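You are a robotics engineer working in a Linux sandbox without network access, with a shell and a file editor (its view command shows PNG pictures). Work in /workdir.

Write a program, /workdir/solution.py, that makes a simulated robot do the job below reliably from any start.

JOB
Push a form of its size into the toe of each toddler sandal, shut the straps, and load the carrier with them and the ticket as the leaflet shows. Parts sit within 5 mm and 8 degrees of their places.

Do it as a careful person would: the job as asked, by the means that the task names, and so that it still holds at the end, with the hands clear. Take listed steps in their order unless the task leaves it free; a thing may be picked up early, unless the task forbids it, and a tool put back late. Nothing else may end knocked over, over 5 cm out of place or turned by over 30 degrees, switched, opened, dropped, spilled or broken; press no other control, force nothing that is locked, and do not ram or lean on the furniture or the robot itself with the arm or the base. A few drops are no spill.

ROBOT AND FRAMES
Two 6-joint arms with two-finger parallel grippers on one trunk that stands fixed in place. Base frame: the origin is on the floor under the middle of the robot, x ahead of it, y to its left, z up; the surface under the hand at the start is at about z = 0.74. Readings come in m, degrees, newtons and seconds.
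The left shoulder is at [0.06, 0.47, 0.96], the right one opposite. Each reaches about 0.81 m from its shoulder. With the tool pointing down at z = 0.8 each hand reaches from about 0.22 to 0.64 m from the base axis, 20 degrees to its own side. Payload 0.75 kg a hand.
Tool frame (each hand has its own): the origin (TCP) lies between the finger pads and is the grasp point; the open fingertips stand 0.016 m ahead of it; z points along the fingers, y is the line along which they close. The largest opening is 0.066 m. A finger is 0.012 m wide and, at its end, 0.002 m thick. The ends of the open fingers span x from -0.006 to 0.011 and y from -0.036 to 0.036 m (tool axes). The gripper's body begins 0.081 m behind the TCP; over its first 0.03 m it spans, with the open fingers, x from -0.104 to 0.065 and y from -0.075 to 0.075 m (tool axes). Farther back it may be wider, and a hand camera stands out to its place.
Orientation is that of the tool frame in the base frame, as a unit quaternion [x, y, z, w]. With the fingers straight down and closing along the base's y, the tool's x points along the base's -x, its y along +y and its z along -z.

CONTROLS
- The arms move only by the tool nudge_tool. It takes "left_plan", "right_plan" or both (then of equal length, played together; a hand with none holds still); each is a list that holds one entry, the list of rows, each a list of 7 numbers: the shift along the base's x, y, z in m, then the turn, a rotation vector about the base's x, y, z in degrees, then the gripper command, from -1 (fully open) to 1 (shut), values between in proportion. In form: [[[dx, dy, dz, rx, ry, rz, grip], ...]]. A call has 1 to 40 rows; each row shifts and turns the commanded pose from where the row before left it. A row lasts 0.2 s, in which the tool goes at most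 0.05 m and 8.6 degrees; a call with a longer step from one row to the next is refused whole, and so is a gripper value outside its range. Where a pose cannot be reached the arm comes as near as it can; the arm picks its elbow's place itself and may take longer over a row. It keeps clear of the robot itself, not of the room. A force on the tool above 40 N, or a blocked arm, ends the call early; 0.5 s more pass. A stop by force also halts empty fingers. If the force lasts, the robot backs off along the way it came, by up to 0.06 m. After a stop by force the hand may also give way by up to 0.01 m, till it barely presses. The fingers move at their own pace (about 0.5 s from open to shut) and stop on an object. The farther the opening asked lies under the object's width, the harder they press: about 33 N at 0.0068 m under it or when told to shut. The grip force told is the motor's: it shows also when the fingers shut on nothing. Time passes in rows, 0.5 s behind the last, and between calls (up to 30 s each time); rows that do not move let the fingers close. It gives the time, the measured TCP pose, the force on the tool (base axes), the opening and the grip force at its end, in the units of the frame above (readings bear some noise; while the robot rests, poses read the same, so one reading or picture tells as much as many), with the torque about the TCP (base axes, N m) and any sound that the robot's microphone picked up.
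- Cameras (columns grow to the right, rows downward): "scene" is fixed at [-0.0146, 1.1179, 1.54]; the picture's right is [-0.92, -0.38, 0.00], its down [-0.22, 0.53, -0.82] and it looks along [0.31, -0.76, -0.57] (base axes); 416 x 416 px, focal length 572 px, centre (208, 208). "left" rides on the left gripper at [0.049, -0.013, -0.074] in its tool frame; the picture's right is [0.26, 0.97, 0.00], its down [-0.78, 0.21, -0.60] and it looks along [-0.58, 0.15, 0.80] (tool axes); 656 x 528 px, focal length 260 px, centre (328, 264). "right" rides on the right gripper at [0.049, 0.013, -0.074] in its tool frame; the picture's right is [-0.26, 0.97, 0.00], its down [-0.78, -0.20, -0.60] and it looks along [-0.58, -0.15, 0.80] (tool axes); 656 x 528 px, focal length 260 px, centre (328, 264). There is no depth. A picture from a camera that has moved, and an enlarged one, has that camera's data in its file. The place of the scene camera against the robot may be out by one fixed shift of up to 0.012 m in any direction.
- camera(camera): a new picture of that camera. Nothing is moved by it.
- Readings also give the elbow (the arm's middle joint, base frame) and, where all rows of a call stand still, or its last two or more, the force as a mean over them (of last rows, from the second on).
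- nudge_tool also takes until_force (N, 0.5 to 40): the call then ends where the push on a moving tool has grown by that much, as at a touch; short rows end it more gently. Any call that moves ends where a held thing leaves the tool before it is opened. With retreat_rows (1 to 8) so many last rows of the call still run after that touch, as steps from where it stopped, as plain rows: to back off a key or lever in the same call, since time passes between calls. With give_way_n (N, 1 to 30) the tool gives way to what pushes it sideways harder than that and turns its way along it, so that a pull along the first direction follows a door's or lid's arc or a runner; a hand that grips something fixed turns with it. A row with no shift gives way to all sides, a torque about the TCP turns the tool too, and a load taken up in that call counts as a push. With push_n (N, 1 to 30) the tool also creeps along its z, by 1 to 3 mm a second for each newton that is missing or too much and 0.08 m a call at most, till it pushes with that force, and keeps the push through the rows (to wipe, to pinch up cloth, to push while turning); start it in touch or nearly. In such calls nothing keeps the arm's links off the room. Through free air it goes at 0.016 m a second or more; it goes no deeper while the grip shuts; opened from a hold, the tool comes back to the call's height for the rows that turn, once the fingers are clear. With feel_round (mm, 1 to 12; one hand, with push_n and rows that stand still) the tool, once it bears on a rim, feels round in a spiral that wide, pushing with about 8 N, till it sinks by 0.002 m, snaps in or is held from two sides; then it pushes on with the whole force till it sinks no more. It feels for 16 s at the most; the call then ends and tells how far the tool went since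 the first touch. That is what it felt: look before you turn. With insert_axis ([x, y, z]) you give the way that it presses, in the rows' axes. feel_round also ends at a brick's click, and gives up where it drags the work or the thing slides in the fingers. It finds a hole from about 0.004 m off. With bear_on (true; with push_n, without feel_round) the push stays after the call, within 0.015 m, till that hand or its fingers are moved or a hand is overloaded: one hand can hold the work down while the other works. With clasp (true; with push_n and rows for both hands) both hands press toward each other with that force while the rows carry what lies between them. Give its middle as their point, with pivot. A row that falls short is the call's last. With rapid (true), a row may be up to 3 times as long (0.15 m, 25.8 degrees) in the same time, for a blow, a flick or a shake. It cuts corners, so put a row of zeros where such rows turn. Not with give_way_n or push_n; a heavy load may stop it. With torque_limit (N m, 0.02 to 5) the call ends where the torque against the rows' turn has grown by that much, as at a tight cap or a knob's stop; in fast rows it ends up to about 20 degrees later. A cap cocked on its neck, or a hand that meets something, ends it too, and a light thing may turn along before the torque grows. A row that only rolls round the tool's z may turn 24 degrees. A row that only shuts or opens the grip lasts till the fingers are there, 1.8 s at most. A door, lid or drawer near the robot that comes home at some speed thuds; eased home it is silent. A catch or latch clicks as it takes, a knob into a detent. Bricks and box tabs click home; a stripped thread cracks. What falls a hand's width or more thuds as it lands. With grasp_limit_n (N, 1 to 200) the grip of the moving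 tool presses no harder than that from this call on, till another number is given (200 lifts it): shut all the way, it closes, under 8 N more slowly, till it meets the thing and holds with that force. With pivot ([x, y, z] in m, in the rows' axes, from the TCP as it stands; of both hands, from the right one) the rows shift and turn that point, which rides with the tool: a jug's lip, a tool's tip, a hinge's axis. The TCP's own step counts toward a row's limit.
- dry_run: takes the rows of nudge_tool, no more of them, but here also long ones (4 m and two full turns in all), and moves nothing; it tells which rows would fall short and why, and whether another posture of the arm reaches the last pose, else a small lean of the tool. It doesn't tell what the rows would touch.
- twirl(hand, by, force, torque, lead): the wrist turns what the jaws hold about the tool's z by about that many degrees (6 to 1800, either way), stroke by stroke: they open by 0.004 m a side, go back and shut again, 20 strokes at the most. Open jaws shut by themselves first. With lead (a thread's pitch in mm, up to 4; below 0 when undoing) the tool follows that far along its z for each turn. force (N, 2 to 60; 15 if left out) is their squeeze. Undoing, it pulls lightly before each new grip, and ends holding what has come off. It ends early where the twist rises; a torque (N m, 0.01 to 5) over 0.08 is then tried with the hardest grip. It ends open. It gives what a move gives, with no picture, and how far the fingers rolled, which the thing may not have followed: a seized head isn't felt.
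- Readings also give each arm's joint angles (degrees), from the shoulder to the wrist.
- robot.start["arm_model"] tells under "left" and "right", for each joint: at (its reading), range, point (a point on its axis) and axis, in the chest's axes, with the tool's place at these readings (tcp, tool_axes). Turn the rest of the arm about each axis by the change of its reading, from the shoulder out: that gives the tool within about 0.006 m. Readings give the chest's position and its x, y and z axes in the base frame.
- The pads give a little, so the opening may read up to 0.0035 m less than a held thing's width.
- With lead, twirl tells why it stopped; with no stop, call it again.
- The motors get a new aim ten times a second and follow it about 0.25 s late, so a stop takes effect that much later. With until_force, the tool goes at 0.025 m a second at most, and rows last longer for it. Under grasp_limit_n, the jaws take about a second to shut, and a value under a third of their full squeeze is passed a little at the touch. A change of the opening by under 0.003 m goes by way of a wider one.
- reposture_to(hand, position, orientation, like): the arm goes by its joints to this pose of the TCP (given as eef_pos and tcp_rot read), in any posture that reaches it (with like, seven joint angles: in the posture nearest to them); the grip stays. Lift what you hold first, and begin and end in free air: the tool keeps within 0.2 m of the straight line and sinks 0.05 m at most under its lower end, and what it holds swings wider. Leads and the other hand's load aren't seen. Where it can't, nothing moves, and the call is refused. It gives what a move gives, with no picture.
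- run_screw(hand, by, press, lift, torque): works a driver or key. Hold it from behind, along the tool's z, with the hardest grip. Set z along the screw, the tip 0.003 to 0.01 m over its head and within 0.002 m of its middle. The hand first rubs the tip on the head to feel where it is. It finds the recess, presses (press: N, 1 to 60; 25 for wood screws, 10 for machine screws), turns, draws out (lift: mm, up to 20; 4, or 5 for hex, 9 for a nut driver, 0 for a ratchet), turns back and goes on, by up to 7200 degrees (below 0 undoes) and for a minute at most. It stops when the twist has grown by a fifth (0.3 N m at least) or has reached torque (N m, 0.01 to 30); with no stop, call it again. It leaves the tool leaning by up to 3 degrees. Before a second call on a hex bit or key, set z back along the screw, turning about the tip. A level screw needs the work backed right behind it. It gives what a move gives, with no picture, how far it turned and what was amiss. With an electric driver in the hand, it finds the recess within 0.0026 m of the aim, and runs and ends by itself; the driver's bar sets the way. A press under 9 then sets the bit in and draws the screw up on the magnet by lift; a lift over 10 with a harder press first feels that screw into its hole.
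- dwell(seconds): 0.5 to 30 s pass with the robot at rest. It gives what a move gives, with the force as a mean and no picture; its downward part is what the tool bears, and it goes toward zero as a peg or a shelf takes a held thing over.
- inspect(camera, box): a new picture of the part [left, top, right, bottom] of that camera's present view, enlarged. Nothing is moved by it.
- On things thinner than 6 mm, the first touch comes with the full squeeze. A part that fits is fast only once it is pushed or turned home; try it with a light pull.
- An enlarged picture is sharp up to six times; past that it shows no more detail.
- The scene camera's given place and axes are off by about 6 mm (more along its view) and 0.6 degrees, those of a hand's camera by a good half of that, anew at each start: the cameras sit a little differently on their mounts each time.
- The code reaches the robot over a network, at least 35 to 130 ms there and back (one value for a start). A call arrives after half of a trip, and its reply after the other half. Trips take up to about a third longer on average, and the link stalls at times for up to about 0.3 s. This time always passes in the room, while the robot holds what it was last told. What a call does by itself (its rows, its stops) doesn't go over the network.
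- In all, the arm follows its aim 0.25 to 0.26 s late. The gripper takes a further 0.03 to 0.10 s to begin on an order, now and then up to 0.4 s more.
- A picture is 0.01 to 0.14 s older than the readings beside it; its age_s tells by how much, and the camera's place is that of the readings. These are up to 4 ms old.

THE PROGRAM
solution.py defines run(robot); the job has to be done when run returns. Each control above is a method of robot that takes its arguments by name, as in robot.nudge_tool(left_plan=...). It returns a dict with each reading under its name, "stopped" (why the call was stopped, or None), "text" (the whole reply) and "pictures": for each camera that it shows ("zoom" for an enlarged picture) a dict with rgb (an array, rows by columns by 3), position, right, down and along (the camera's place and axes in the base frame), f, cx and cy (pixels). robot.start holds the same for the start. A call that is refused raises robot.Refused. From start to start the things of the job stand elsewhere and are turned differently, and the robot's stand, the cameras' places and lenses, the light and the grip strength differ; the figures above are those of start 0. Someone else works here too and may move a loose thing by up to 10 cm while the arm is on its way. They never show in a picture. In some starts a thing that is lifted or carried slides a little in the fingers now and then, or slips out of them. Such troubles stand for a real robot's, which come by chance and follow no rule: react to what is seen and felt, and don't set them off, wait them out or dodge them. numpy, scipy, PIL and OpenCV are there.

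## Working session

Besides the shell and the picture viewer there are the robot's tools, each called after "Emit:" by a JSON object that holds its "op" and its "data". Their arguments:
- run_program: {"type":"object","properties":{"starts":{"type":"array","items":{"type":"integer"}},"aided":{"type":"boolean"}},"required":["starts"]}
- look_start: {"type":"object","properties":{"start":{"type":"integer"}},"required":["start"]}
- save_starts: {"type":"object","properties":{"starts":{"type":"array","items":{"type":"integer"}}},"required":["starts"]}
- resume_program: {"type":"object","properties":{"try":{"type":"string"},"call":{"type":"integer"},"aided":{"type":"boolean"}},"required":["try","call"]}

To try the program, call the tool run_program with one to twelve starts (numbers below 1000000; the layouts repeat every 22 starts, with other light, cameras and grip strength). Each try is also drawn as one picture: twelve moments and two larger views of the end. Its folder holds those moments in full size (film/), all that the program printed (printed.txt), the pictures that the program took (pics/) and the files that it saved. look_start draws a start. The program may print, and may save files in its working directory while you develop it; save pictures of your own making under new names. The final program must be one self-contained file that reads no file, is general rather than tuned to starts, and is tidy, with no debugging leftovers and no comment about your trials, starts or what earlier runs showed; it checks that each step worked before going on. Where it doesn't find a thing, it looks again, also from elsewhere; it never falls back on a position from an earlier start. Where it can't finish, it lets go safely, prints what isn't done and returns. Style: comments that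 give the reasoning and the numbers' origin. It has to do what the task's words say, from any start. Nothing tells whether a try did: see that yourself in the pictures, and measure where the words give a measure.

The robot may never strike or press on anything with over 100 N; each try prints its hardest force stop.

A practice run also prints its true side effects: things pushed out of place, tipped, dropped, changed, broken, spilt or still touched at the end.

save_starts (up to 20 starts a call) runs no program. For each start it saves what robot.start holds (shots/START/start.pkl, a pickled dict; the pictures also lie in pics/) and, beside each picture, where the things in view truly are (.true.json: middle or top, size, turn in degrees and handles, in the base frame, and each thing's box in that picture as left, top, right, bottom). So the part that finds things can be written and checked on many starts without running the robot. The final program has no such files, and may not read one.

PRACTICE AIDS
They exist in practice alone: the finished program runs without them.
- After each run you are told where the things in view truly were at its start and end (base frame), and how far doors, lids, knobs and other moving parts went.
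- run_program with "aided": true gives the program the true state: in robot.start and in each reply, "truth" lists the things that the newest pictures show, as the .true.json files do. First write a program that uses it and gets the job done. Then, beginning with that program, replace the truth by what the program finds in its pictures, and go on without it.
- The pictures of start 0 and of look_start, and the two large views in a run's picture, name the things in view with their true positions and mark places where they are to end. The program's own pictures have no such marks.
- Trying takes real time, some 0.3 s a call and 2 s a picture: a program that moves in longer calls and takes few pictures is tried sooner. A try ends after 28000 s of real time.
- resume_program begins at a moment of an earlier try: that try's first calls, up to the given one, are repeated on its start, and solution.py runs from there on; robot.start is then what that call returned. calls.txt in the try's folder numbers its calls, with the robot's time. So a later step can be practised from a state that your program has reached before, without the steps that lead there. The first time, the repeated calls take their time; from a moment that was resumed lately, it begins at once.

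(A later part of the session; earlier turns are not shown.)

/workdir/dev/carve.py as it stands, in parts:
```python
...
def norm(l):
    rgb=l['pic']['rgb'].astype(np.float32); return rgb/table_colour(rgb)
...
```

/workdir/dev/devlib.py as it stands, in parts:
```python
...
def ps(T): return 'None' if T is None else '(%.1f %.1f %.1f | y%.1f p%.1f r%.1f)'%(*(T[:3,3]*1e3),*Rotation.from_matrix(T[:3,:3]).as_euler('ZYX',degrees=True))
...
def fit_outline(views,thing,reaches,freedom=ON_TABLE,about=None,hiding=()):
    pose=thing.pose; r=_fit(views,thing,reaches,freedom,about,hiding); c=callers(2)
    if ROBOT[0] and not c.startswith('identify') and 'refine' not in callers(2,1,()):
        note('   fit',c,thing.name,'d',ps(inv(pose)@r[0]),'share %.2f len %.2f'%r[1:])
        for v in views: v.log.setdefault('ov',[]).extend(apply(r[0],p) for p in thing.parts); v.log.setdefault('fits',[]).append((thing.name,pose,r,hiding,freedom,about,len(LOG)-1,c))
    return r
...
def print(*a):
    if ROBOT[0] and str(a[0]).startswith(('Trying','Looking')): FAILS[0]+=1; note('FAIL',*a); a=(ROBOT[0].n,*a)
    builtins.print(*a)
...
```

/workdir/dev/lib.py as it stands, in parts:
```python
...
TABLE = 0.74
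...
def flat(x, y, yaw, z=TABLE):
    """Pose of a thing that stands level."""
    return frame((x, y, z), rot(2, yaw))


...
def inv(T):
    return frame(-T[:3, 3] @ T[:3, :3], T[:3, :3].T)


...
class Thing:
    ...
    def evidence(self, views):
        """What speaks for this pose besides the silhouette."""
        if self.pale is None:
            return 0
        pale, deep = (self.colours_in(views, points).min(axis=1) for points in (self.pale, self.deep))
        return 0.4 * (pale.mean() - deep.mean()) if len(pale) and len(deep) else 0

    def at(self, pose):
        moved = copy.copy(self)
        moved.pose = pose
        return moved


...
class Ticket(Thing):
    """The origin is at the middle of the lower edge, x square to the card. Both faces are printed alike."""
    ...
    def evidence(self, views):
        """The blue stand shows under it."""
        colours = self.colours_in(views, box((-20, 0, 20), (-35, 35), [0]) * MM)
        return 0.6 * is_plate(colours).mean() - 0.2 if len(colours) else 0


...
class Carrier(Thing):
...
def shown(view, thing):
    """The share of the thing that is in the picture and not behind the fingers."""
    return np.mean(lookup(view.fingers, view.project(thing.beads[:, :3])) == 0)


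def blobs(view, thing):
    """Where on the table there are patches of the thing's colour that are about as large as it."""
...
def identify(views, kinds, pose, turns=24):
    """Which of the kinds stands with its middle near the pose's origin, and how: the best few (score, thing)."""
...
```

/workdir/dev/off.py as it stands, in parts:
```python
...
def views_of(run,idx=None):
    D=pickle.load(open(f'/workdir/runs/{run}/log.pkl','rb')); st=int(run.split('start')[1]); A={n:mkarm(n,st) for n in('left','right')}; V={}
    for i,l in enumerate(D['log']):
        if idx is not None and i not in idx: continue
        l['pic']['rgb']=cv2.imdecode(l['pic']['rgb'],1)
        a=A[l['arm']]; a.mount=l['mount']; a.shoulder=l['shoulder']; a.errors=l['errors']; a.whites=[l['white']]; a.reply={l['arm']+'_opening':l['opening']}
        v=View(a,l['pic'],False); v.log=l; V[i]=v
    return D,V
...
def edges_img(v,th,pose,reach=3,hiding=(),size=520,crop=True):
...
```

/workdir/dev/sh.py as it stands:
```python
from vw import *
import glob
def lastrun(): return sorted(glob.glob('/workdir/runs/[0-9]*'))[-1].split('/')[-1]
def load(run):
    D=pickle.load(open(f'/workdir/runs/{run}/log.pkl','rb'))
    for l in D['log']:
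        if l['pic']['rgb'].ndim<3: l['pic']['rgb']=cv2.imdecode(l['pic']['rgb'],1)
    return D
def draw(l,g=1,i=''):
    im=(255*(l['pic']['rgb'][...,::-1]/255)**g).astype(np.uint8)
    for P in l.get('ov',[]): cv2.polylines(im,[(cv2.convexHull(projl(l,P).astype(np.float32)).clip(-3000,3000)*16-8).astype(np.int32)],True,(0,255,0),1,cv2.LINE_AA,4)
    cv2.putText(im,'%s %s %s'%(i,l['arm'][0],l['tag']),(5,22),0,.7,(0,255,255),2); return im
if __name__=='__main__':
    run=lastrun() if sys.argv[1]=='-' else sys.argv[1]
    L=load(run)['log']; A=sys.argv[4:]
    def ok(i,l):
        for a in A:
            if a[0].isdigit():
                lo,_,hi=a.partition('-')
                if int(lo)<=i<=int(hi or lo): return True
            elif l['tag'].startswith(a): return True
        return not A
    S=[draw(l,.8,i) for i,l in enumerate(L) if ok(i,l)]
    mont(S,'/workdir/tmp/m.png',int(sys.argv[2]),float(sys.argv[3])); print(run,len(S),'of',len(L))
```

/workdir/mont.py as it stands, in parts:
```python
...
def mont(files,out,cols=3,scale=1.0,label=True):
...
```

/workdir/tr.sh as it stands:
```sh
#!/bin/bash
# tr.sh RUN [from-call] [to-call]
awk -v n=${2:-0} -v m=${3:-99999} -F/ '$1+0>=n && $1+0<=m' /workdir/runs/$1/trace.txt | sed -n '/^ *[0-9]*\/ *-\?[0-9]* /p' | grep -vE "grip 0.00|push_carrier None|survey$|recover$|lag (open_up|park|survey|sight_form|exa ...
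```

Emit:
{"op": "run_program", "data": {"starts": [0,3,4,5,50,53]}}

```text
start 0: the program ran to its end; ended at 1641 s after 550 calls; force stops 0; side effects: none; picture: runs/046_start0/film.png
truly, at the start (base frame, m): sandal carrier middle [0.554, 0.085, 0.754], turned -90.0 degrees; pink left toddler sandal middle [0.39, -0.281, 0.77], turned -10.0 degrees; large toe form middle [0.307, 0.271, 0.757], turned 121.0 degrees; pink right toddler sandal middle [0.514, 0.456, 0.77], turned -176.0 degrees; large toe form middle [0.349, -0.017, 0.757], turned 155.0 degrees; yellow left toddler sandal middle [0.562, -0.236, 0.767], turned 8.0 degrees; small toe form middle [0.358, 0.087, 0.756], turned 38.0 degrees; yellow right toddler sandal middle [0.353, 0.456, 0.767], turned 149.0 degrees; small toe form middle [0.346, -0.131, 0.756], turned 69.0 degrees; lot ticket middle [0.741, -0.185, 0.785], turned -58.0 degrees; pink left toddler sandal strap middle [0.455, -0.278, 0.797], turned to 95.1 degrees (shut 0.0, open 125.0); yellow right toddler sandal strap middle [0.394, 0.415, 0.79], turned to 95.1 degrees (shut 0.0, open 125.0); yellow left toddler sandal strap middle [0.616, -0.214, 0.791], turned to 95.0 degrees (shut 0.0, open 125.0); pink right toddler sandal strap middle [0.578, 0.446, 0.796], turned to 95.1 degrees (shut 0.0, open 125.0)
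truly, at the end (base frame, m): sandal carrier middle [0.558, 0.083, 0.754], turned -91.0 degrees; pink left toddler sandal middle [0.543, 0.241, 0.778], turned -90.0 degrees; large toe form middle [0.589, 0.241, 0.779], turned -89.0 degrees; pink right toddler sandal middle [0.542, 0.129, 0.778], turned -91.0 degrees; large toe form middle [0.589, 0.13, 0.779], turned -88.0 degrees; yellow left toddler sandal middle [0.529, 0.027, 0.775], turned -90.0 degrees; small toe form middle [0.571, 0.024, 0.775], turned -95.0 degrees; yellow right toddler sandal middle [0.529, -0.074, 0.775], turned -91.0 degrees; small toe form middle [0.57, -0.075, 0.775], turned -91.0 degrees; lot ticket middle [0.646, -0.026, 0.79], turned -91.0 degrees
truly, parts that move: pink left toddler sandal strap turns from 0 (shut) to 125 (open) degrees: 95.1 at the start, -0 to 97 on the way, -0 at the end; yellow right toddler sandal strap turns from 0 (shut) to 125 (open) degrees: 95.1 at the start, -0 to 96.3 on the way, -0 at the end; yellow left toddler sandal strap turns from 0 (shut) to 125 (open) degrees: 95 at the start, -0 to 96.9 on the way, -0 at the end; pink right toddler sandal strap turns from 0 (shut) to 125 (open) degrees: 95.1 at the start, -0 to 95.5 on the way, -0 at the end
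196 Trying to put a form into the sandal 24 R: the form 24 is not where it was.
left [] {'put a form into the sandal 24 R': 2}
calls 550 pics 100 cpu 91

start 3: the program ran to its end; ended at 924 s after 249 calls; force stops 0; side effects: none; picture: runs/046_start3/film.png
truly, at the start (base frame, m): sandal carrier middle [0.525, 0.01, 0.754], turned 93.0 degrees; pink left toddler sandal middle [0.432, -0.472, 0.77], turned -176.0 degrees; large toe form middle [0.308, 0.138, 0.757], turned -2.0 degrees; pink right toddler sandal middle [0.573, 0.38, 0.77], turned 162.0 degrees; large toe form middle [0.338, -0.156, 0.757], turned 137.0 degrees; yellow left toddler sandal middle [0.579, -0.378, 0.767], turned 0.0 degrees; small toe form middle [0.346, 0.009, 0.756], turned -51.0 degrees; yellow right toddler sandal middle [0.352, 0.333, 0.767], turned -102.0 degrees; small toe form middle [0.42, -0.294, 0.756], turned 173.0 degrees; lot ticket middle [0.667, -0.333, 0.785], turned -85.0 degrees; yellow right toddler sandal strap middle [0.377, 0.385, 0.79], turned to 95.1 degrees (shut 0.0, open 125.0); pink left toddler sandal strap middle [0.37, -0.491, 0.797], turned to 95.1 degrees (shut 0.0, open 125.0); yellow left toddler sandal strap middle [0.636, -0.364, 0.791], turned to 95.0 degrees (shut 0.0, open 125.0); pink right toddler sandal strap middle [0.629, 0.345, 0.796], turned to 95.1 degrees (shut 0.0, open 125.0)
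truly, at the end (base frame, m): sandal carrier middle [0.532, -0.029, 0.754], turned 93.0 degrees; pink left toddler sandal middle [0.559, -0.198, 0.782], turned 94.0 degrees; large toe form middle [0.308, 0.138, 0.757], turned -2.0 degrees; pink right toddler sandal middle [0.549, -0.044, 0.783], turned 96.0 degrees; large toe form middle [0.338, -0.156, 0.757], turned 137.0 degrees; yellow left toddler sandal middle [0.579, -0.378, 0.767], turned 0.0 degrees; small toe form middle [0.346, 0.009, 0.756], turned -51.0 degrees; yellow right toddler sandal middle [0.352, 0.333, 0.767], turned -102.0 degrees; small toe form middle [0.42, -0.294, 0.756], turned 173.0 degrees; lot ticket middle [0.667, -0.333, 0.785], turned -85.0 degrees; pink right toddler sandal strap middle [0.537, -0.073, 0.818], turned to 46.2 degrees (shut 0.0, open 125.0)
truly, parts that move: yellow right toddler sandal strap turns from 0 (shut) to 125 (open) degrees: 95.1 at the start, 95.1 to 95.1 on the way, 95.1 at the end; pink left toddler sandal strap turns from 0 (shut) to 125 (open) degrees: 95.1 at the start, 95.1 to 125 on the way, 125 at the end; yellow left toddler sandal strap turns from 0 (shut) to 125 (open) degrees: 95 at the start, 95 to 95 on the way, 95 at the end; pink right toddler sandal strap turns from 0 (shut) to 125 (open) degrees: 95.1 at the start, 45.7 to 95.7 on the way, 46.2 at the end
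72 Trying to put a form into the sandal 24 L: no hand can bring the form 24 to its place.
103 Trying to put a form into the sandal 24 L: no hand can bring the form 24 to its place.
118 Trying to put a form into the sandal 24 L: no hand can bring the form 24 to its place.
150 Trying to put a form into the sandal 24 L: no hand can bring the form 24 to its place.
187 Trying to seat the sandal 24 R: the carrier is not where it was.
218 Trying to seat the sandal 24 R: no hand can bring the sandal 24 R to its place.
FAILED RuntimeError('too many failures')
calls 249 pics 86 cpu 93

start 4: the program ran to its end; ended at 1524 s after 544 calls; force stops 0; side effects: none; picture: runs/046_start4/film.png
truly, at the start (base frame, m): sandal carrier middle [0.584, 0.013, 0.754], turned -98.0 degrees; pink left toddler sandal middle [0.424, -0.366, 0.77], turned -9.0 degrees; large toe form middle [0.389, 0.192, 0.757], turned 19.0 degrees; pink right toddler sandal middle [0.668, 0.358, 0.77], turned 152.0 degrees; large toe form middle [0.358, -0.082, 0.757], turned 40.0 degrees; yellow left toddler sandal middle [0.618, -0.413, 0.767], turned -164.0 degrees; small toe form middle [0.352, 0.091, 0.756], turned 176.0 degrees; yellow right toddler sandal middle [0.465, 0.413, 0.767], turned -15.0 degrees; small toe form middle [0.384, -0.194, 0.756], turned -100.0 degrees; lot ticket middle [0.782, -0.31, 0.785], turned -62.0 degrees; pink left toddler sandal strap middle [0.489, -0.36, 0.797], turned to 95.1 degrees (shut 0.0, open 125.0); yellow right toddler sandal strap middle [0.414, 0.441, 0.79], turned to 95.1 degrees (shut 0.0, open 125.0)
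truly, at the end (base frame, m): sandal carrier middle [0.601, 0.012, 0.754], turned -98.0 degrees; pink left toddler sandal middle [0.605, 0.171, 0.778], turned -97.0 degrees; large toe form middle [0.65, 0.164, 0.779], turned -97.0 degrees; pink right toddler sandal middle [0.59, 0.06, 0.778], turned -97.0 degrees; large toe form middle [0.637, 0.057, 0.779], turned -94.0 degrees; yellow left toddler sandal middle [0.569, -0.041, 0.775], turned -98.0 degrees; small toe form middle [0.61, -0.046, 0.775], turned -99.0 degrees; yellow right toddler sandal middle [0.555, -0.141, 0.775], turned -98.0 degrees; small toe form middle [0.597, -0.145, 0.775], turned -99.0 degrees; lot ticket middle [0.676, -0.106, 0.79], turned -98.0 degrees
truly, parts that move: pink left toddler sandal strap turns from 0 (shut) to 125 (open) degrees: 95.1 at the start, -0 to 97 on the way, -0 at the end; yellow right toddler sandal strap turns from 0 (shut) to 125 (open) degrees: 95.1 at the start, -0 to 96.1 on the way, -0 at the end; yellow left toddler sandal strap turns from 0 (shut) to 125 (open) degrees: 95.1 at the start, -0 to 97.1 on the way, -0 at the end; pink right toddler sandal strap turns from 0 (shut) to 125 (open) degrees: 95.1 at the start, -0 to 96.1 on the way, -0 at the end
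left [] {}
calls 544 pics 93 cpu 72

start 5: the program ran to its end; ended at 1953 s after 656 calls; force stops 0; side effects: none; picture: runs/046_start5/film.png
truly, at the start (base frame, m): sandal carrier middle [0.584, 0.02, 0.754], turned -97.0 degrees; pink left toddler sandal middle [0.416, -0.379, 0.77], turned 7.0 degrees; large toe form middle [0.318, 0.185, 0.757], turned -48.0 degrees; pink right toddler sandal middle [0.635, 0.368, 0.77], turned 139.0 degrees; large toe form middle [0.386, -0.069, 0.757], turned 34.0 degrees; yellow left toddler sandal middle [0.661, -0.445, 0.767], turned -115.0 degrees; small toe form middle [0.365, 0.062, 0.756], turned 133.0 degrees; yellow right toddler sandal middle [0.441, 0.355, 0.767], turned -136.0 degrees; small toe form middle [0.368, -0.215, 0.756], turned -143.0 degrees; lot ticket middle [0.575, -0.313, 0.785], turned -121.0 degrees; pink left toddler sandal strap middle [0.477, -0.356, 0.797], turned to 95.1 degrees (shut 0.0, open 125.0); ticket stand middle [0.575, -0.313, 0.752], turned -121.0 degrees; yellow right toddler sandal strap middle [0.492, 0.384, 0.79], turned to 95.1 degrees (shut 0.0, open 125.0); pink right toddler sandal strap middle [0.673, 0.315, 0.796], turned to 95.1 degrees (shut 0.0, open 125.0)
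truly, at the end (base frame, m): sandal carrier middle [0.596, 0.042, 0.754], turned -98.0 degrees; pink left toddler sandal middle [0.601, 0.202, 0.778], turned -100.0 degrees; large toe form middle [0.647, 0.191, 0.779], turned -100.0 degrees; pink right toddler sandal middle [0.586, 0.089, 0.778], turned -97.0 degrees; large toe form middle [0.63, 0.084, 0.779], turned -108.0 degrees; yellow left toddler sandal middle [0.563, -0.011, 0.775], turned -99.0 degrees; small toe form middle [0.604, -0.018, 0.775], turned -99.0 degrees; yellow right toddler sandal middle [0.55, -0.11, 0.775], turned -99.0 degrees; small toe form middle [0.592, -0.116, 0.775], turned -101.0 degrees; lot ticket middle [0.677, -0.026, 0.765], turned -165.0 degrees; ticket stand middle [0.575, -0.313, 0.752], turned -121.0 degrees; yellow right toddler sandal strap middle [0.564, -0.114, 0.79], turned to -0.0 degrees (shut 0.0, open 125.0)
truly, parts that move: pink left toddler sandal strap turns from 0 (shut) to 125 (open) degrees: 95.1 at the start, -0 to 96.8 on the way, -0 at the end; yellow right toddler sandal strap turns from 0 (shut) to 125 (open) degrees: 95.1 at the start, -0 to 96 on the way, -0 at the end; pink right toddler sandal strap turns from 0 (shut) to 125 (open) degrees: 95.1 at the start, -0 to 96.6 on the way, -0 at the end; yellow left toddler sandal strap turns from 0 (shut) to 125 (open) degrees: 95.1 at the start, -0 to 96.2 on the way, -0 at the end
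528 Trying to put the ticket into its holder: the right arm was stopped: stopped in row 15 (right hand): the held thing left the tool; the commanded pose is now the measured one.
563 Trying to put the ticket into its holder: the ticket is not to be seen.
594 Trying to put the ticket into its holder: the ticket is not to be seen.
625 Looking round: the carrier is not where it was.
640 Looking round: the carrier is not where it was.
656 Looking round: the carrier is not where it was.
FAILED RuntimeError('too many failures')
calls 656 pics 142 cpu 71

start 50: the program ran to its end; ended at 1425 s after 530 calls; force stops 0; side effects: none; picture: runs/046_start50/film.png
truly, at the start (base frame, m): sandal carrier middle [0.531, -0.095, 0.754], turned -88.0 degrees; pink left toddler sandal middle [0.321, -0.478, 0.77], turned 19.0 degrees; large toe form middle [0.337, 0.14, 0.757], turned 180.0 degrees; pink right toddler sandal middle [0.577, 0.229, 0.77], turned -84.0 degrees; large toe form middle [0.327, -0.126, 0.757], turned 30.0 degrees; yellow left toddler sandal middle [0.509, -0.411, 0.767], turned 8.0 degrees; small toe form middle [0.327, 0.007, 0.756], turned 102.0 degrees; yellow right toddler sandal middle [0.376, 0.281, 0.767], turned -28.0 degrees; small toe form middle [0.349, -0.291, 0.756], turned -139.0 degrees; lot ticket middle [0.616, -0.46, 0.785], turned -54.0 degrees; pink left toddler sandal strap middle [0.376, -0.442, 0.797], turned to 95.1 degrees (shut 0.0, open 125.0); yellow left toddler sandal strap middle [0.563, -0.389, 0.791], turned to 95.1 degrees (shut 0.0, open 125.0); yellow right toddler sandal strap middle [0.333, 0.32, 0.79], turned to 95.1 degrees (shut 0.0, open 125.0); pink right toddler sandal strap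 middle [0.585, 0.294, 0.796], turned to 95.1 degrees (shut 0.0, open 125.0); ticket stand middle [0.616, -0.46, 0.752], turned -54.0 degrees
truly, at the end (base frame, m): sandal carrier middle [0.532, -0.095, 0.754], turned -88.0 degrees; pink left toddler sandal middle [0.508, 0.062, 0.778], turned -87.0 degrees; large toe form middle [0.555, 0.065, 0.779], turned -88.0 degrees; pink right toddler sandal middle [0.512, -0.051, 0.778], turned -88.0 degrees; large toe form middle [0.559, -0.048, 0.779], turned -88.0 degrees; yellow left toddler sandal middle [0.509, -0.153, 0.775], turned -89.0 degrees; small toe form middle [0.554, -0.252, 0.775], turned -86.0 degrees; yellow right toddler sandal middle [0.512, -0.254, 0.775], turned -88.0 degrees; lot ticket middle [0.625, -0.199, 0.791], turned -87.0 degrees; yellow right toddler sandal strap middle [0.526, -0.255, 0.79], turned to -0.0 degrees (shut 0.0, open 125.0)
truly, parts that move: pink left toddler sandal strap turns from 0 (shut) to 125 (open) degrees: 95.1 at the start, -0 to 100.6 on the way, -0 at the end; yellow left toddler sandal strap turns from 0 (shut) to 125 (open) degrees: 95.1 at the start, -0 to 95.5 on the way, -0 at the end; yellow right toddler sandal strap turns from 0 (shut) to 125 (open) degrees: 95.1 at the start, -0 to 96.1 on the way, -0 at the end; pink right toddler sandal strap turns from 0 (shut) to 125 (open) degrees: 95.1 at the start, -0 to 96.2 on the way, -0 at the end
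459 Trying to put the ticket into its holder: the ticket stand is not where it was.
482 Trying to put the ticket into its holder: the ticket stand is not where it was.
left [] {'put the ticket into its holder': 3}
calls 530 pics 100 cpu 44

start 53: the program ran to its end; ended at 2022 s after 610 calls; force stops 0; side effects: none; picture: runs/046_start53/film.png
truly, at the start (base frame, m): sandal carrier middle [0.556, -0.055, 0.754], turned -87.0 degrees; pink left toddler sandal middle [0.373, -0.481, 0.77], turned -42.0 degrees; large toe form middle [0.374, 0.09, 0.757], turned -148.0 degrees; pink right toddler sandal middle [0.626, 0.307, 0.77], turned -84.0 degrees; large toe form middle [0.337, -0.127, 0.757], turned -91.0 degrees; yellow left toddler sandal middle [0.571, -0.416, 0.767], turned 128.0 degrees; small toe form middle [0.315, -0.011, 0.756], turned 9.0 degrees; yellow right toddler sandal middle [0.407, 0.248, 0.767], turned -118.0 degrees; small toe form middle [0.333, -0.215, 0.756], turned -10.0 degrees; lot ticket middle [0.744, -0.322, 0.785], turned -123.0 degrees; yellow left toddler sandal strap middle [0.525, -0.38, 0.791], turned to 95.1 degrees (shut 0.0, open 125.0); pink left toddler sandal strap middle [0.43, -0.513, 0.797], turned to 95.1 degrees (shut 0.0, open 125.0); yellow right toddler sandal strap middle [0.445, 0.292, 0.79], turned to 95.1 degrees (shut 0.0, open 125.0); ticket stand middle [0.744, -0.322, 0.752], turned -123.0 degrees
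truly, at the end (base frame, m): sandal carrier middle [0.559, -0.08, 0.754], turned -86.0 degrees; pink left toddler sandal middle [0.531, 0.077, 0.778], turned -85.0 degrees; large toe form middle [0.576, 0.079, 0.779], turned -74.0 degrees; pink right toddler sandal middle [0.539, -0.036, 0.778], turned -87.0 degrees; large toe form middle [0.513, -0.04, 0.792], turned -101.0 degrees; yellow left toddler sandal middle [0.538, -0.139, 0.775], turned -87.0 degrees; yellow right toddler sandal middle [0.545, -0.238, 0.775], turned -87.0 degrees; lot ticket middle [0.744, -0.322, 0.785], turned -123.0 degrees; pink left toddler sandal strap middle [0.546, 0.081, 0.795], turned to -0.0 degrees (shut 0.0, open 125.0)
truly, parts that move: yellow left toddler sandal strap turns from 0 (shut) to 125 (open) degrees: 95.1 at the start, -0 to 95.9 on the way, -0 at the end; pink left toddler sandal strap turns from 0 (shut) to 125 (open) degrees: 95.1 at the start, -0 to 96.6 on the way, -0 at the end; yellow right toddler sandal strap turns from 0 (shut) to 125 (open) degrees: 95.1 at the start, -0 to 96 on the way, -0 at the end; pink right toddler sandal strap turns from 0 (shut) to 125 (open) degrees: 95.1 at the start, 94.9 to 96 on the way, 95.5 at the end
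213 Trying to put a form into the sandal 24 R: the right arm was stopped: stopped in row 11 (right hand): the held thing left the tool; the commanded pose is now the measured one.
247 Trying to put a form into the sandal 24 R: no form 24 is to be seen.
278 Trying to put a form into the sandal 24 R: no form 24 is to be seen.
309 Trying to put a form into the sandal 24 R: no form 24 is to be seen.
508 Trying to put the ticket into its holder: the ticket stand is not where it was.
546 Trying to put the ticket into its holder: the ticket stand is not where it was.
579 Looking round: the carrier is not where it was.
594 Looking round: the carrier is not where it was.
610 Looking round: the carrier is not where it was.
FAILED RuntimeError('too many failures')
calls 610 pics 159 cpu 116
```

```bash
cd /workdir; ./tr.sh 046_start53 200 214; echo; ./tr.sh 046_start53 500 600; echo; ./tr.sh 046_start50 452 500;  echo; ./tr.sh 046_start5 490 530
```

```text
 202/ 40 grip 0.0496
 203/ 40 grip 0.0496
 204/ 41 fit sight_held<insert_form form 24 d (0.3 -0.5 -1.9 y2.7 p1.5 r-1.4) share 0.67 len 0.26
 204/ 41 carry 53 [ 32 31 31 31 32 34 90 104 103 102 101 101 103 100] cpu 0.5
 206/ 41 lag insert_form<attempt [-0.9 -1.8 -3.6] [-0.7 0.5 -0.2] op 0.0494
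 206/ 41 grip 0.0494
 207/ 42 fit sight_held<insert_form form 24 d (0.4 -0.2 -0.4 y0.5 p-0.1 r-0.3) share 0.54 len 0.26
 207/ 42 sight insert_form sandal 24 R d (-0.8 0.1 0 y-0.2 p0.0 r0) score 1.59 1.59
 212/ 42 STOP stopped in row 11 (right hand): the held thing left the tool; the commanded pose is now the measured one
 213/ 42 lag insert_form<attempt [ 4.5 4.4 18.1] [ 1.5 -1.4 -0.2] op 0.0001
 213/ 42 FAIL Trying to put a form into the sandal 24 R: the right arm was stopped: stopped in row 11 (right hand): the held thing left the tool; the 

 501/118 sight examine sandal 21 R d (-1.7 0.6 1.3 y-0.3 p-0.7 r0.1) score 1.26 1.26
 501/118 strap 0 []
 501/118 off (1.4 1.2 1.3 y-0.8 p-0.7 r0.1)
 501/118 ## put the ticket into its holder
 501/118 load_ticket
 508/120 sight load_ticket ticket stand d (13.0 0.1 0 y-10.0) score -0.02 0.11
 508/120 FAIL Trying to put the ticket into its holder: the ticket stand is not where it was.
 541/132 ## put the ticket into its holder
 541/132 load_ticket
 546/134 sight load_ticket ticket stand d (19.6 -9.5 0 y0.0) score -0.03 0.05
 546/134 FAIL Trying to put the ticket into its holder: the ticket stand is not where it was.
 563/140 fit track_carrier<survey carrier d (-0.2 2.5 0 y0.0) share 0.72 len 2.06
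 579/146 fit track_carrier<survey carrier d (-3.8 12.4 0 y-0.4.0) share 0.13 len 1.93
 579/146 FAIL Looking round: the carrier is not where it was.
 594/152 fit track_carrier<survey carrier d (-2.9 10.8 0 y-0.1) share 0.33 len 1.99
 594/152 FAIL Looking round: the carrier is not where it was.

 452/ 75 sight examine sandal 21 R d (0.1 -0.5 0.3 y-0.1 p-0.6 r0.2) score 1.28 1.28
 452/ 75 strap 0 []
 452/ 75 off (0.5 -0.6 0.3 y-0.4 p-0.6 r0.2)
 452/ 75 ## put the ticket into its holder
 452/ 75 load_ticket
 459/ 77 sight load_ticket ticket stand d (19.5 -21.0 0 y0.0) score -0.09 0.07
 459/ 77 FAIL Trying to put the ticket into its holder: the ticket stand is not where it was.
 476/ 83 ## put the ticket into its holder
 476/ 83 load_ticket
 482/ 85 sight load_ticket ticket stand d (21.0 -19.5 0 y0.0) score -0.11 0.08
 482/ 85 FAIL Trying to put the ticket into its holder: the ticket stand is not where it was.
 499/ 91 ## put the ticket into its holder
 499/ 91 load_ticket

 491/ 84 lag push_form<attempt [-1.8 2. -0.3] [-0.1 0.2 0.4] op 0.0211
 498/ 86 sight sight_form sandal 21 R d (1.4 -0.8 0 y0.2.0) score 1.18 1.18
 498/ 86 form (35.9 0.4 11.2 y-0.9 p0.0 r0) score 0.82 0.80 0.79 0.79 0.82 
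 498/ 86 ## shut the strap of the sandal 21 R
 498/ 86 shut_strap sandal 21 R
 502/ 86 SOUND heard: click
 502/ 86 lag shut_strap<attempt [-0.1 0.5 -0.4] [-0.2 -0.1 0.2] op 0.0002
 509/ 88 sight examine sandal 21 R d (-0.2 0.2 2.5 y-0.3 p-0.3 r0.1) score 1.26 1.26
 509/ 88 strap 0 []
 509/ 88 off (1.7 1.2 2.5 y-0.8 p-0.3 r0.1)
 509/ 88 ## put the ticket into its holder
 509/ 88 load_ticket
 513/ 90 sight load_ticket ticket stand d (-1.5 -0.3 0 y-0.3) score 1.20 1.20
 513/ 90 sight load_ticket ticket d (0.1 0 -0.3 y0.1 p0.3 r0) score 1.60 1.60
 513/ 90 pick right ticket (0 0 62.0 y25.0 p45.0 r180.0)
 515/ 91 sight pick ticket d (-0.5 -0.4 0 y-1.2) score 1.49 1.49
 517/ 91 lag pick<load_ticket [-2.3 -1. -1.8] [-0. -0.1 -0. ] op 0.0656
 520/ 91 grip 0.0474
 521/ 91 grip 0.0473
 522/ 92 fit sight_held<load_ticket ticket d (0.1 1.1 0.7 y-0.7 p-0.5 r0.3) share 1.00 len 0.25
 522/ 92 slot_in right ticket holder
 522/ 92 carry 44 [44 41 37 35 35 39 44 32 34 38 42] cpu 0.2
 525/ 92 grip 0.0467
 526/ 93 fit sight_held<slot_in ticket d (-0.6 -0.1 -0.2 y0.6 p0.5 r-0.4) share 0.98 len 0.25
 526/ 93 fit slot_in<load_ticket ticket holder d (-0.3 0 0 y0) share 0.42 len 0.15
 528/ 93 STOP stopped in row 15 (right hand): the held thing left the tool; the commanded pose is now the measured one
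 528/ 93 FAIL Trying to put the ticket into its holder: the right arm was stopped: stopped in row 15 (right hand): the held thing left the tool; the c
```

```bash
cd /workdir; grep -h "ticket" runs/046_start53/trace.txt | head -3; grep -h "ticket" runs/046_start50/trace.txt | head -3; cd dev; python3 - <<'E'
from sh import *
S=[]
for run,idx in ('046_start5',[92,93]),('046_start53',[42,119,141,143]):
    L=load(run)['log']; S+=[draw(L[i],.8,i) for i in idx]
mont(S,'/workdir/tmp/m.png',3,.75)
E
```

```text
  52/ 17 ticket stand (748.1 -321.2 740.0 | y146.6 p0.0 r0.0)
  52/ 17 ticket (748.1 -321.2 747.5 | y146.6 p0.0 r0.0)
 501/118 CHECKPOINT 501 put the ticket into its holder
  52/ 17 ticket stand (267.1 703.4 740.0 | y89.9 p-0.0 r-0.0)
  52/ 17 ticket (267.1 703.4 747.5 | y89.9 p-0.0 r-0.0)
 452/ 75 CHECKPOINT 452 put the ticket into its holder
```

View /workdir/tmp/m.png

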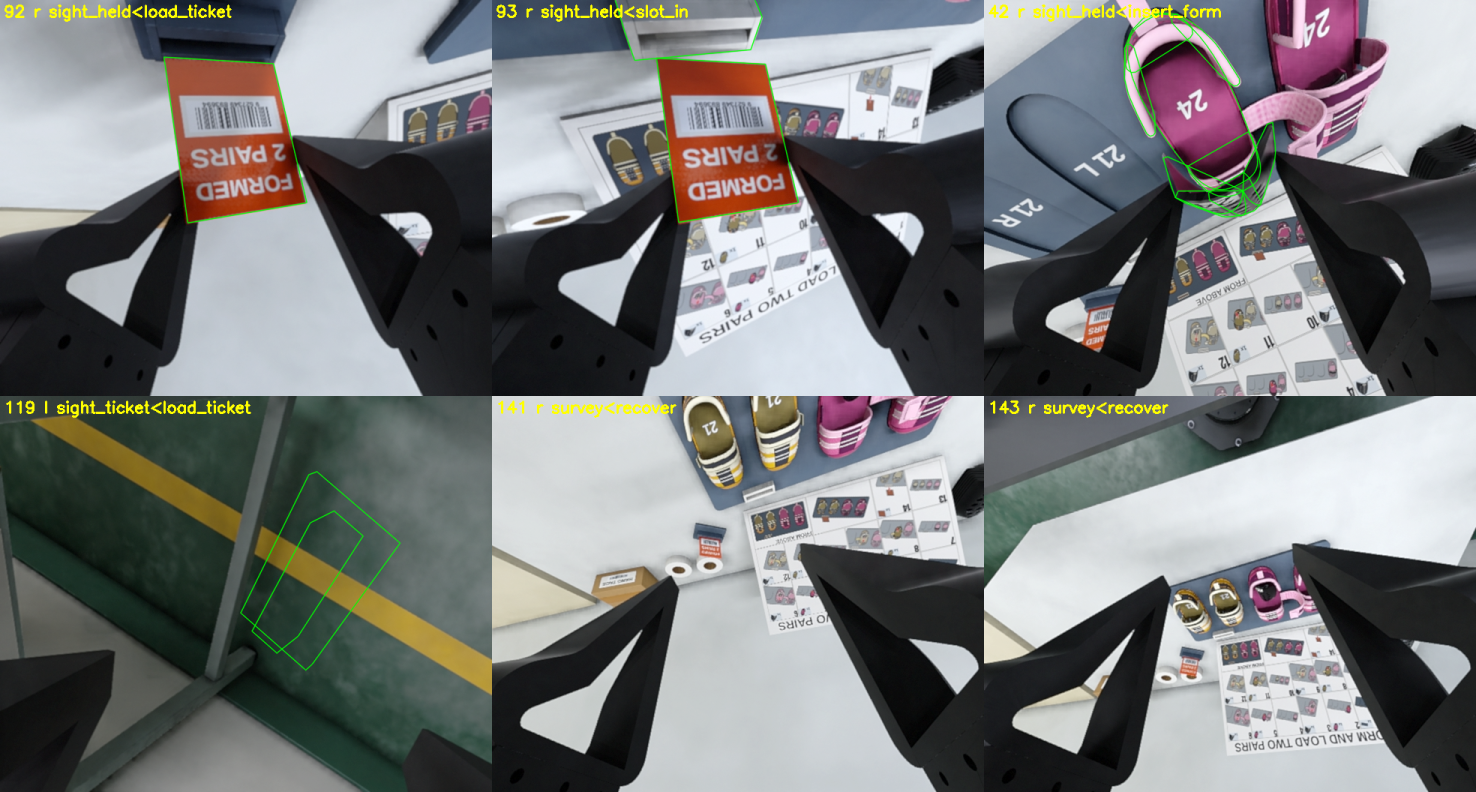

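```bash
cd /workdir; grep -h "pick .* ticket" runs/046_start*/trace.txt runs/034_start*/trace.txt | cut -c1-90; cd dev; export OMP_NUM_THREADS=1; cat > tk.py <<'E'
from off import *
run=sys.argv[1]; a,b=map(int,sys.argv[2].split('-')); D,V=views_of(run,range(a,b+1)); views=list(V.values()); t=Ticket(); places=[]
for v in views:
    for p in blobs(v,t):
        if all(np.linalg.norm(p-o)>.03 for o in places): places.append(p)
for p in places:
    o=identify(views,[t],flat(*p,0,TABLE+t.rest)); print(p.round(3),[('%.2f %.2f'%(s,th.evidence(views)),ps(th.pose)) for s,th in o[:2]])
E
python3 tk.py 046_start50 12-17; python3 tk.py 046_start53 121-132; python3 - <<'E'
from off import *
D,V=views_of('046_start53',range(141,147)); views=list(V.values())
v=[v for v in views if 'fits' in v.log]; print([(i,round(shown(w,Carrier().at(v[0].log['fits'][0][1])),2),'fits' in w.log) for i,w in V.items()])
f=v[0].log['fits'][0]; c=Carrier().at(f[1])
for r in (14,8,4,2),(4,2),(2,):
    p,s,l=fit_outline(v,c,r,hiding=f[3]); print(r,ps(inv(c.pose)@p),s,l)
mont([edges_img(w,c,c.pose,6,f[3]) for w in v],'/workdir/tmp/m.png',3,1)
E
```

```text
 505/ 92 pick right ticket (0.0 0.0 69.0 | y180.0 p50.0 r180.0)
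 506/ 85 pick right ticket (0.0 0.0 69.0 | y160.0 p55.0 r180.0)
 513/ 90 pick right ticket (0.0 0.0 62.0 | y25.0 p45.0 r180.0)
 503/ 93 pick right ticket (0.0 0.0 62.0 | y180.0 p40.0 r180.0)
 516/ 92 pick right ticket (0.0 0.0 62.0 | y-170.0 p45.0 r-180.0)
 597/112 pick right ticket (0.0 0.0 69.0 | y170.0 p50.0 r180.0)
[0.273 0.68 ] [('1.13 -0.20', '(267.1 703.4 747.5 | y89.9 p-0.0 r-0.0)'), ('1.13 -0.20', '(267.1 703.4 747.5 | y-90.1 p0.0 r0.0)')]
[ 0.618 -0.452] [('1.02 0.23', '(618.9 -452.8 747.5 | y35.9 p0.0 r0.0)'), ('1.02 0.23', '(618.9 -452.8 747.5 | y-144.1 p-0.0 r-0.0)')]
[ 0.728 -0.326] [('0.97 0.28', '(748.2 -320.8 747.5 | y146.4 p0.0 r0.0)'), ('0.97 0.28', '(748.2 -320.8 747.5 | y-33.6 p-0.0 r-0.0)')]
[0.279 0.681] []
[ 0.778 -0.321] [('0.97 0.28', '(748.2 -320.8 747.5 | y146.4 p0.0 r0.0)'), ('0.97 0.28', '(748.2 -320.8 747.5 | y-33.6 p-0.0 r-0.0)')]
[0.267 0.561] []Traceback (most recent call last):
  File "<stdin>", line 3, in <module>
IndexError: list index out of range
```

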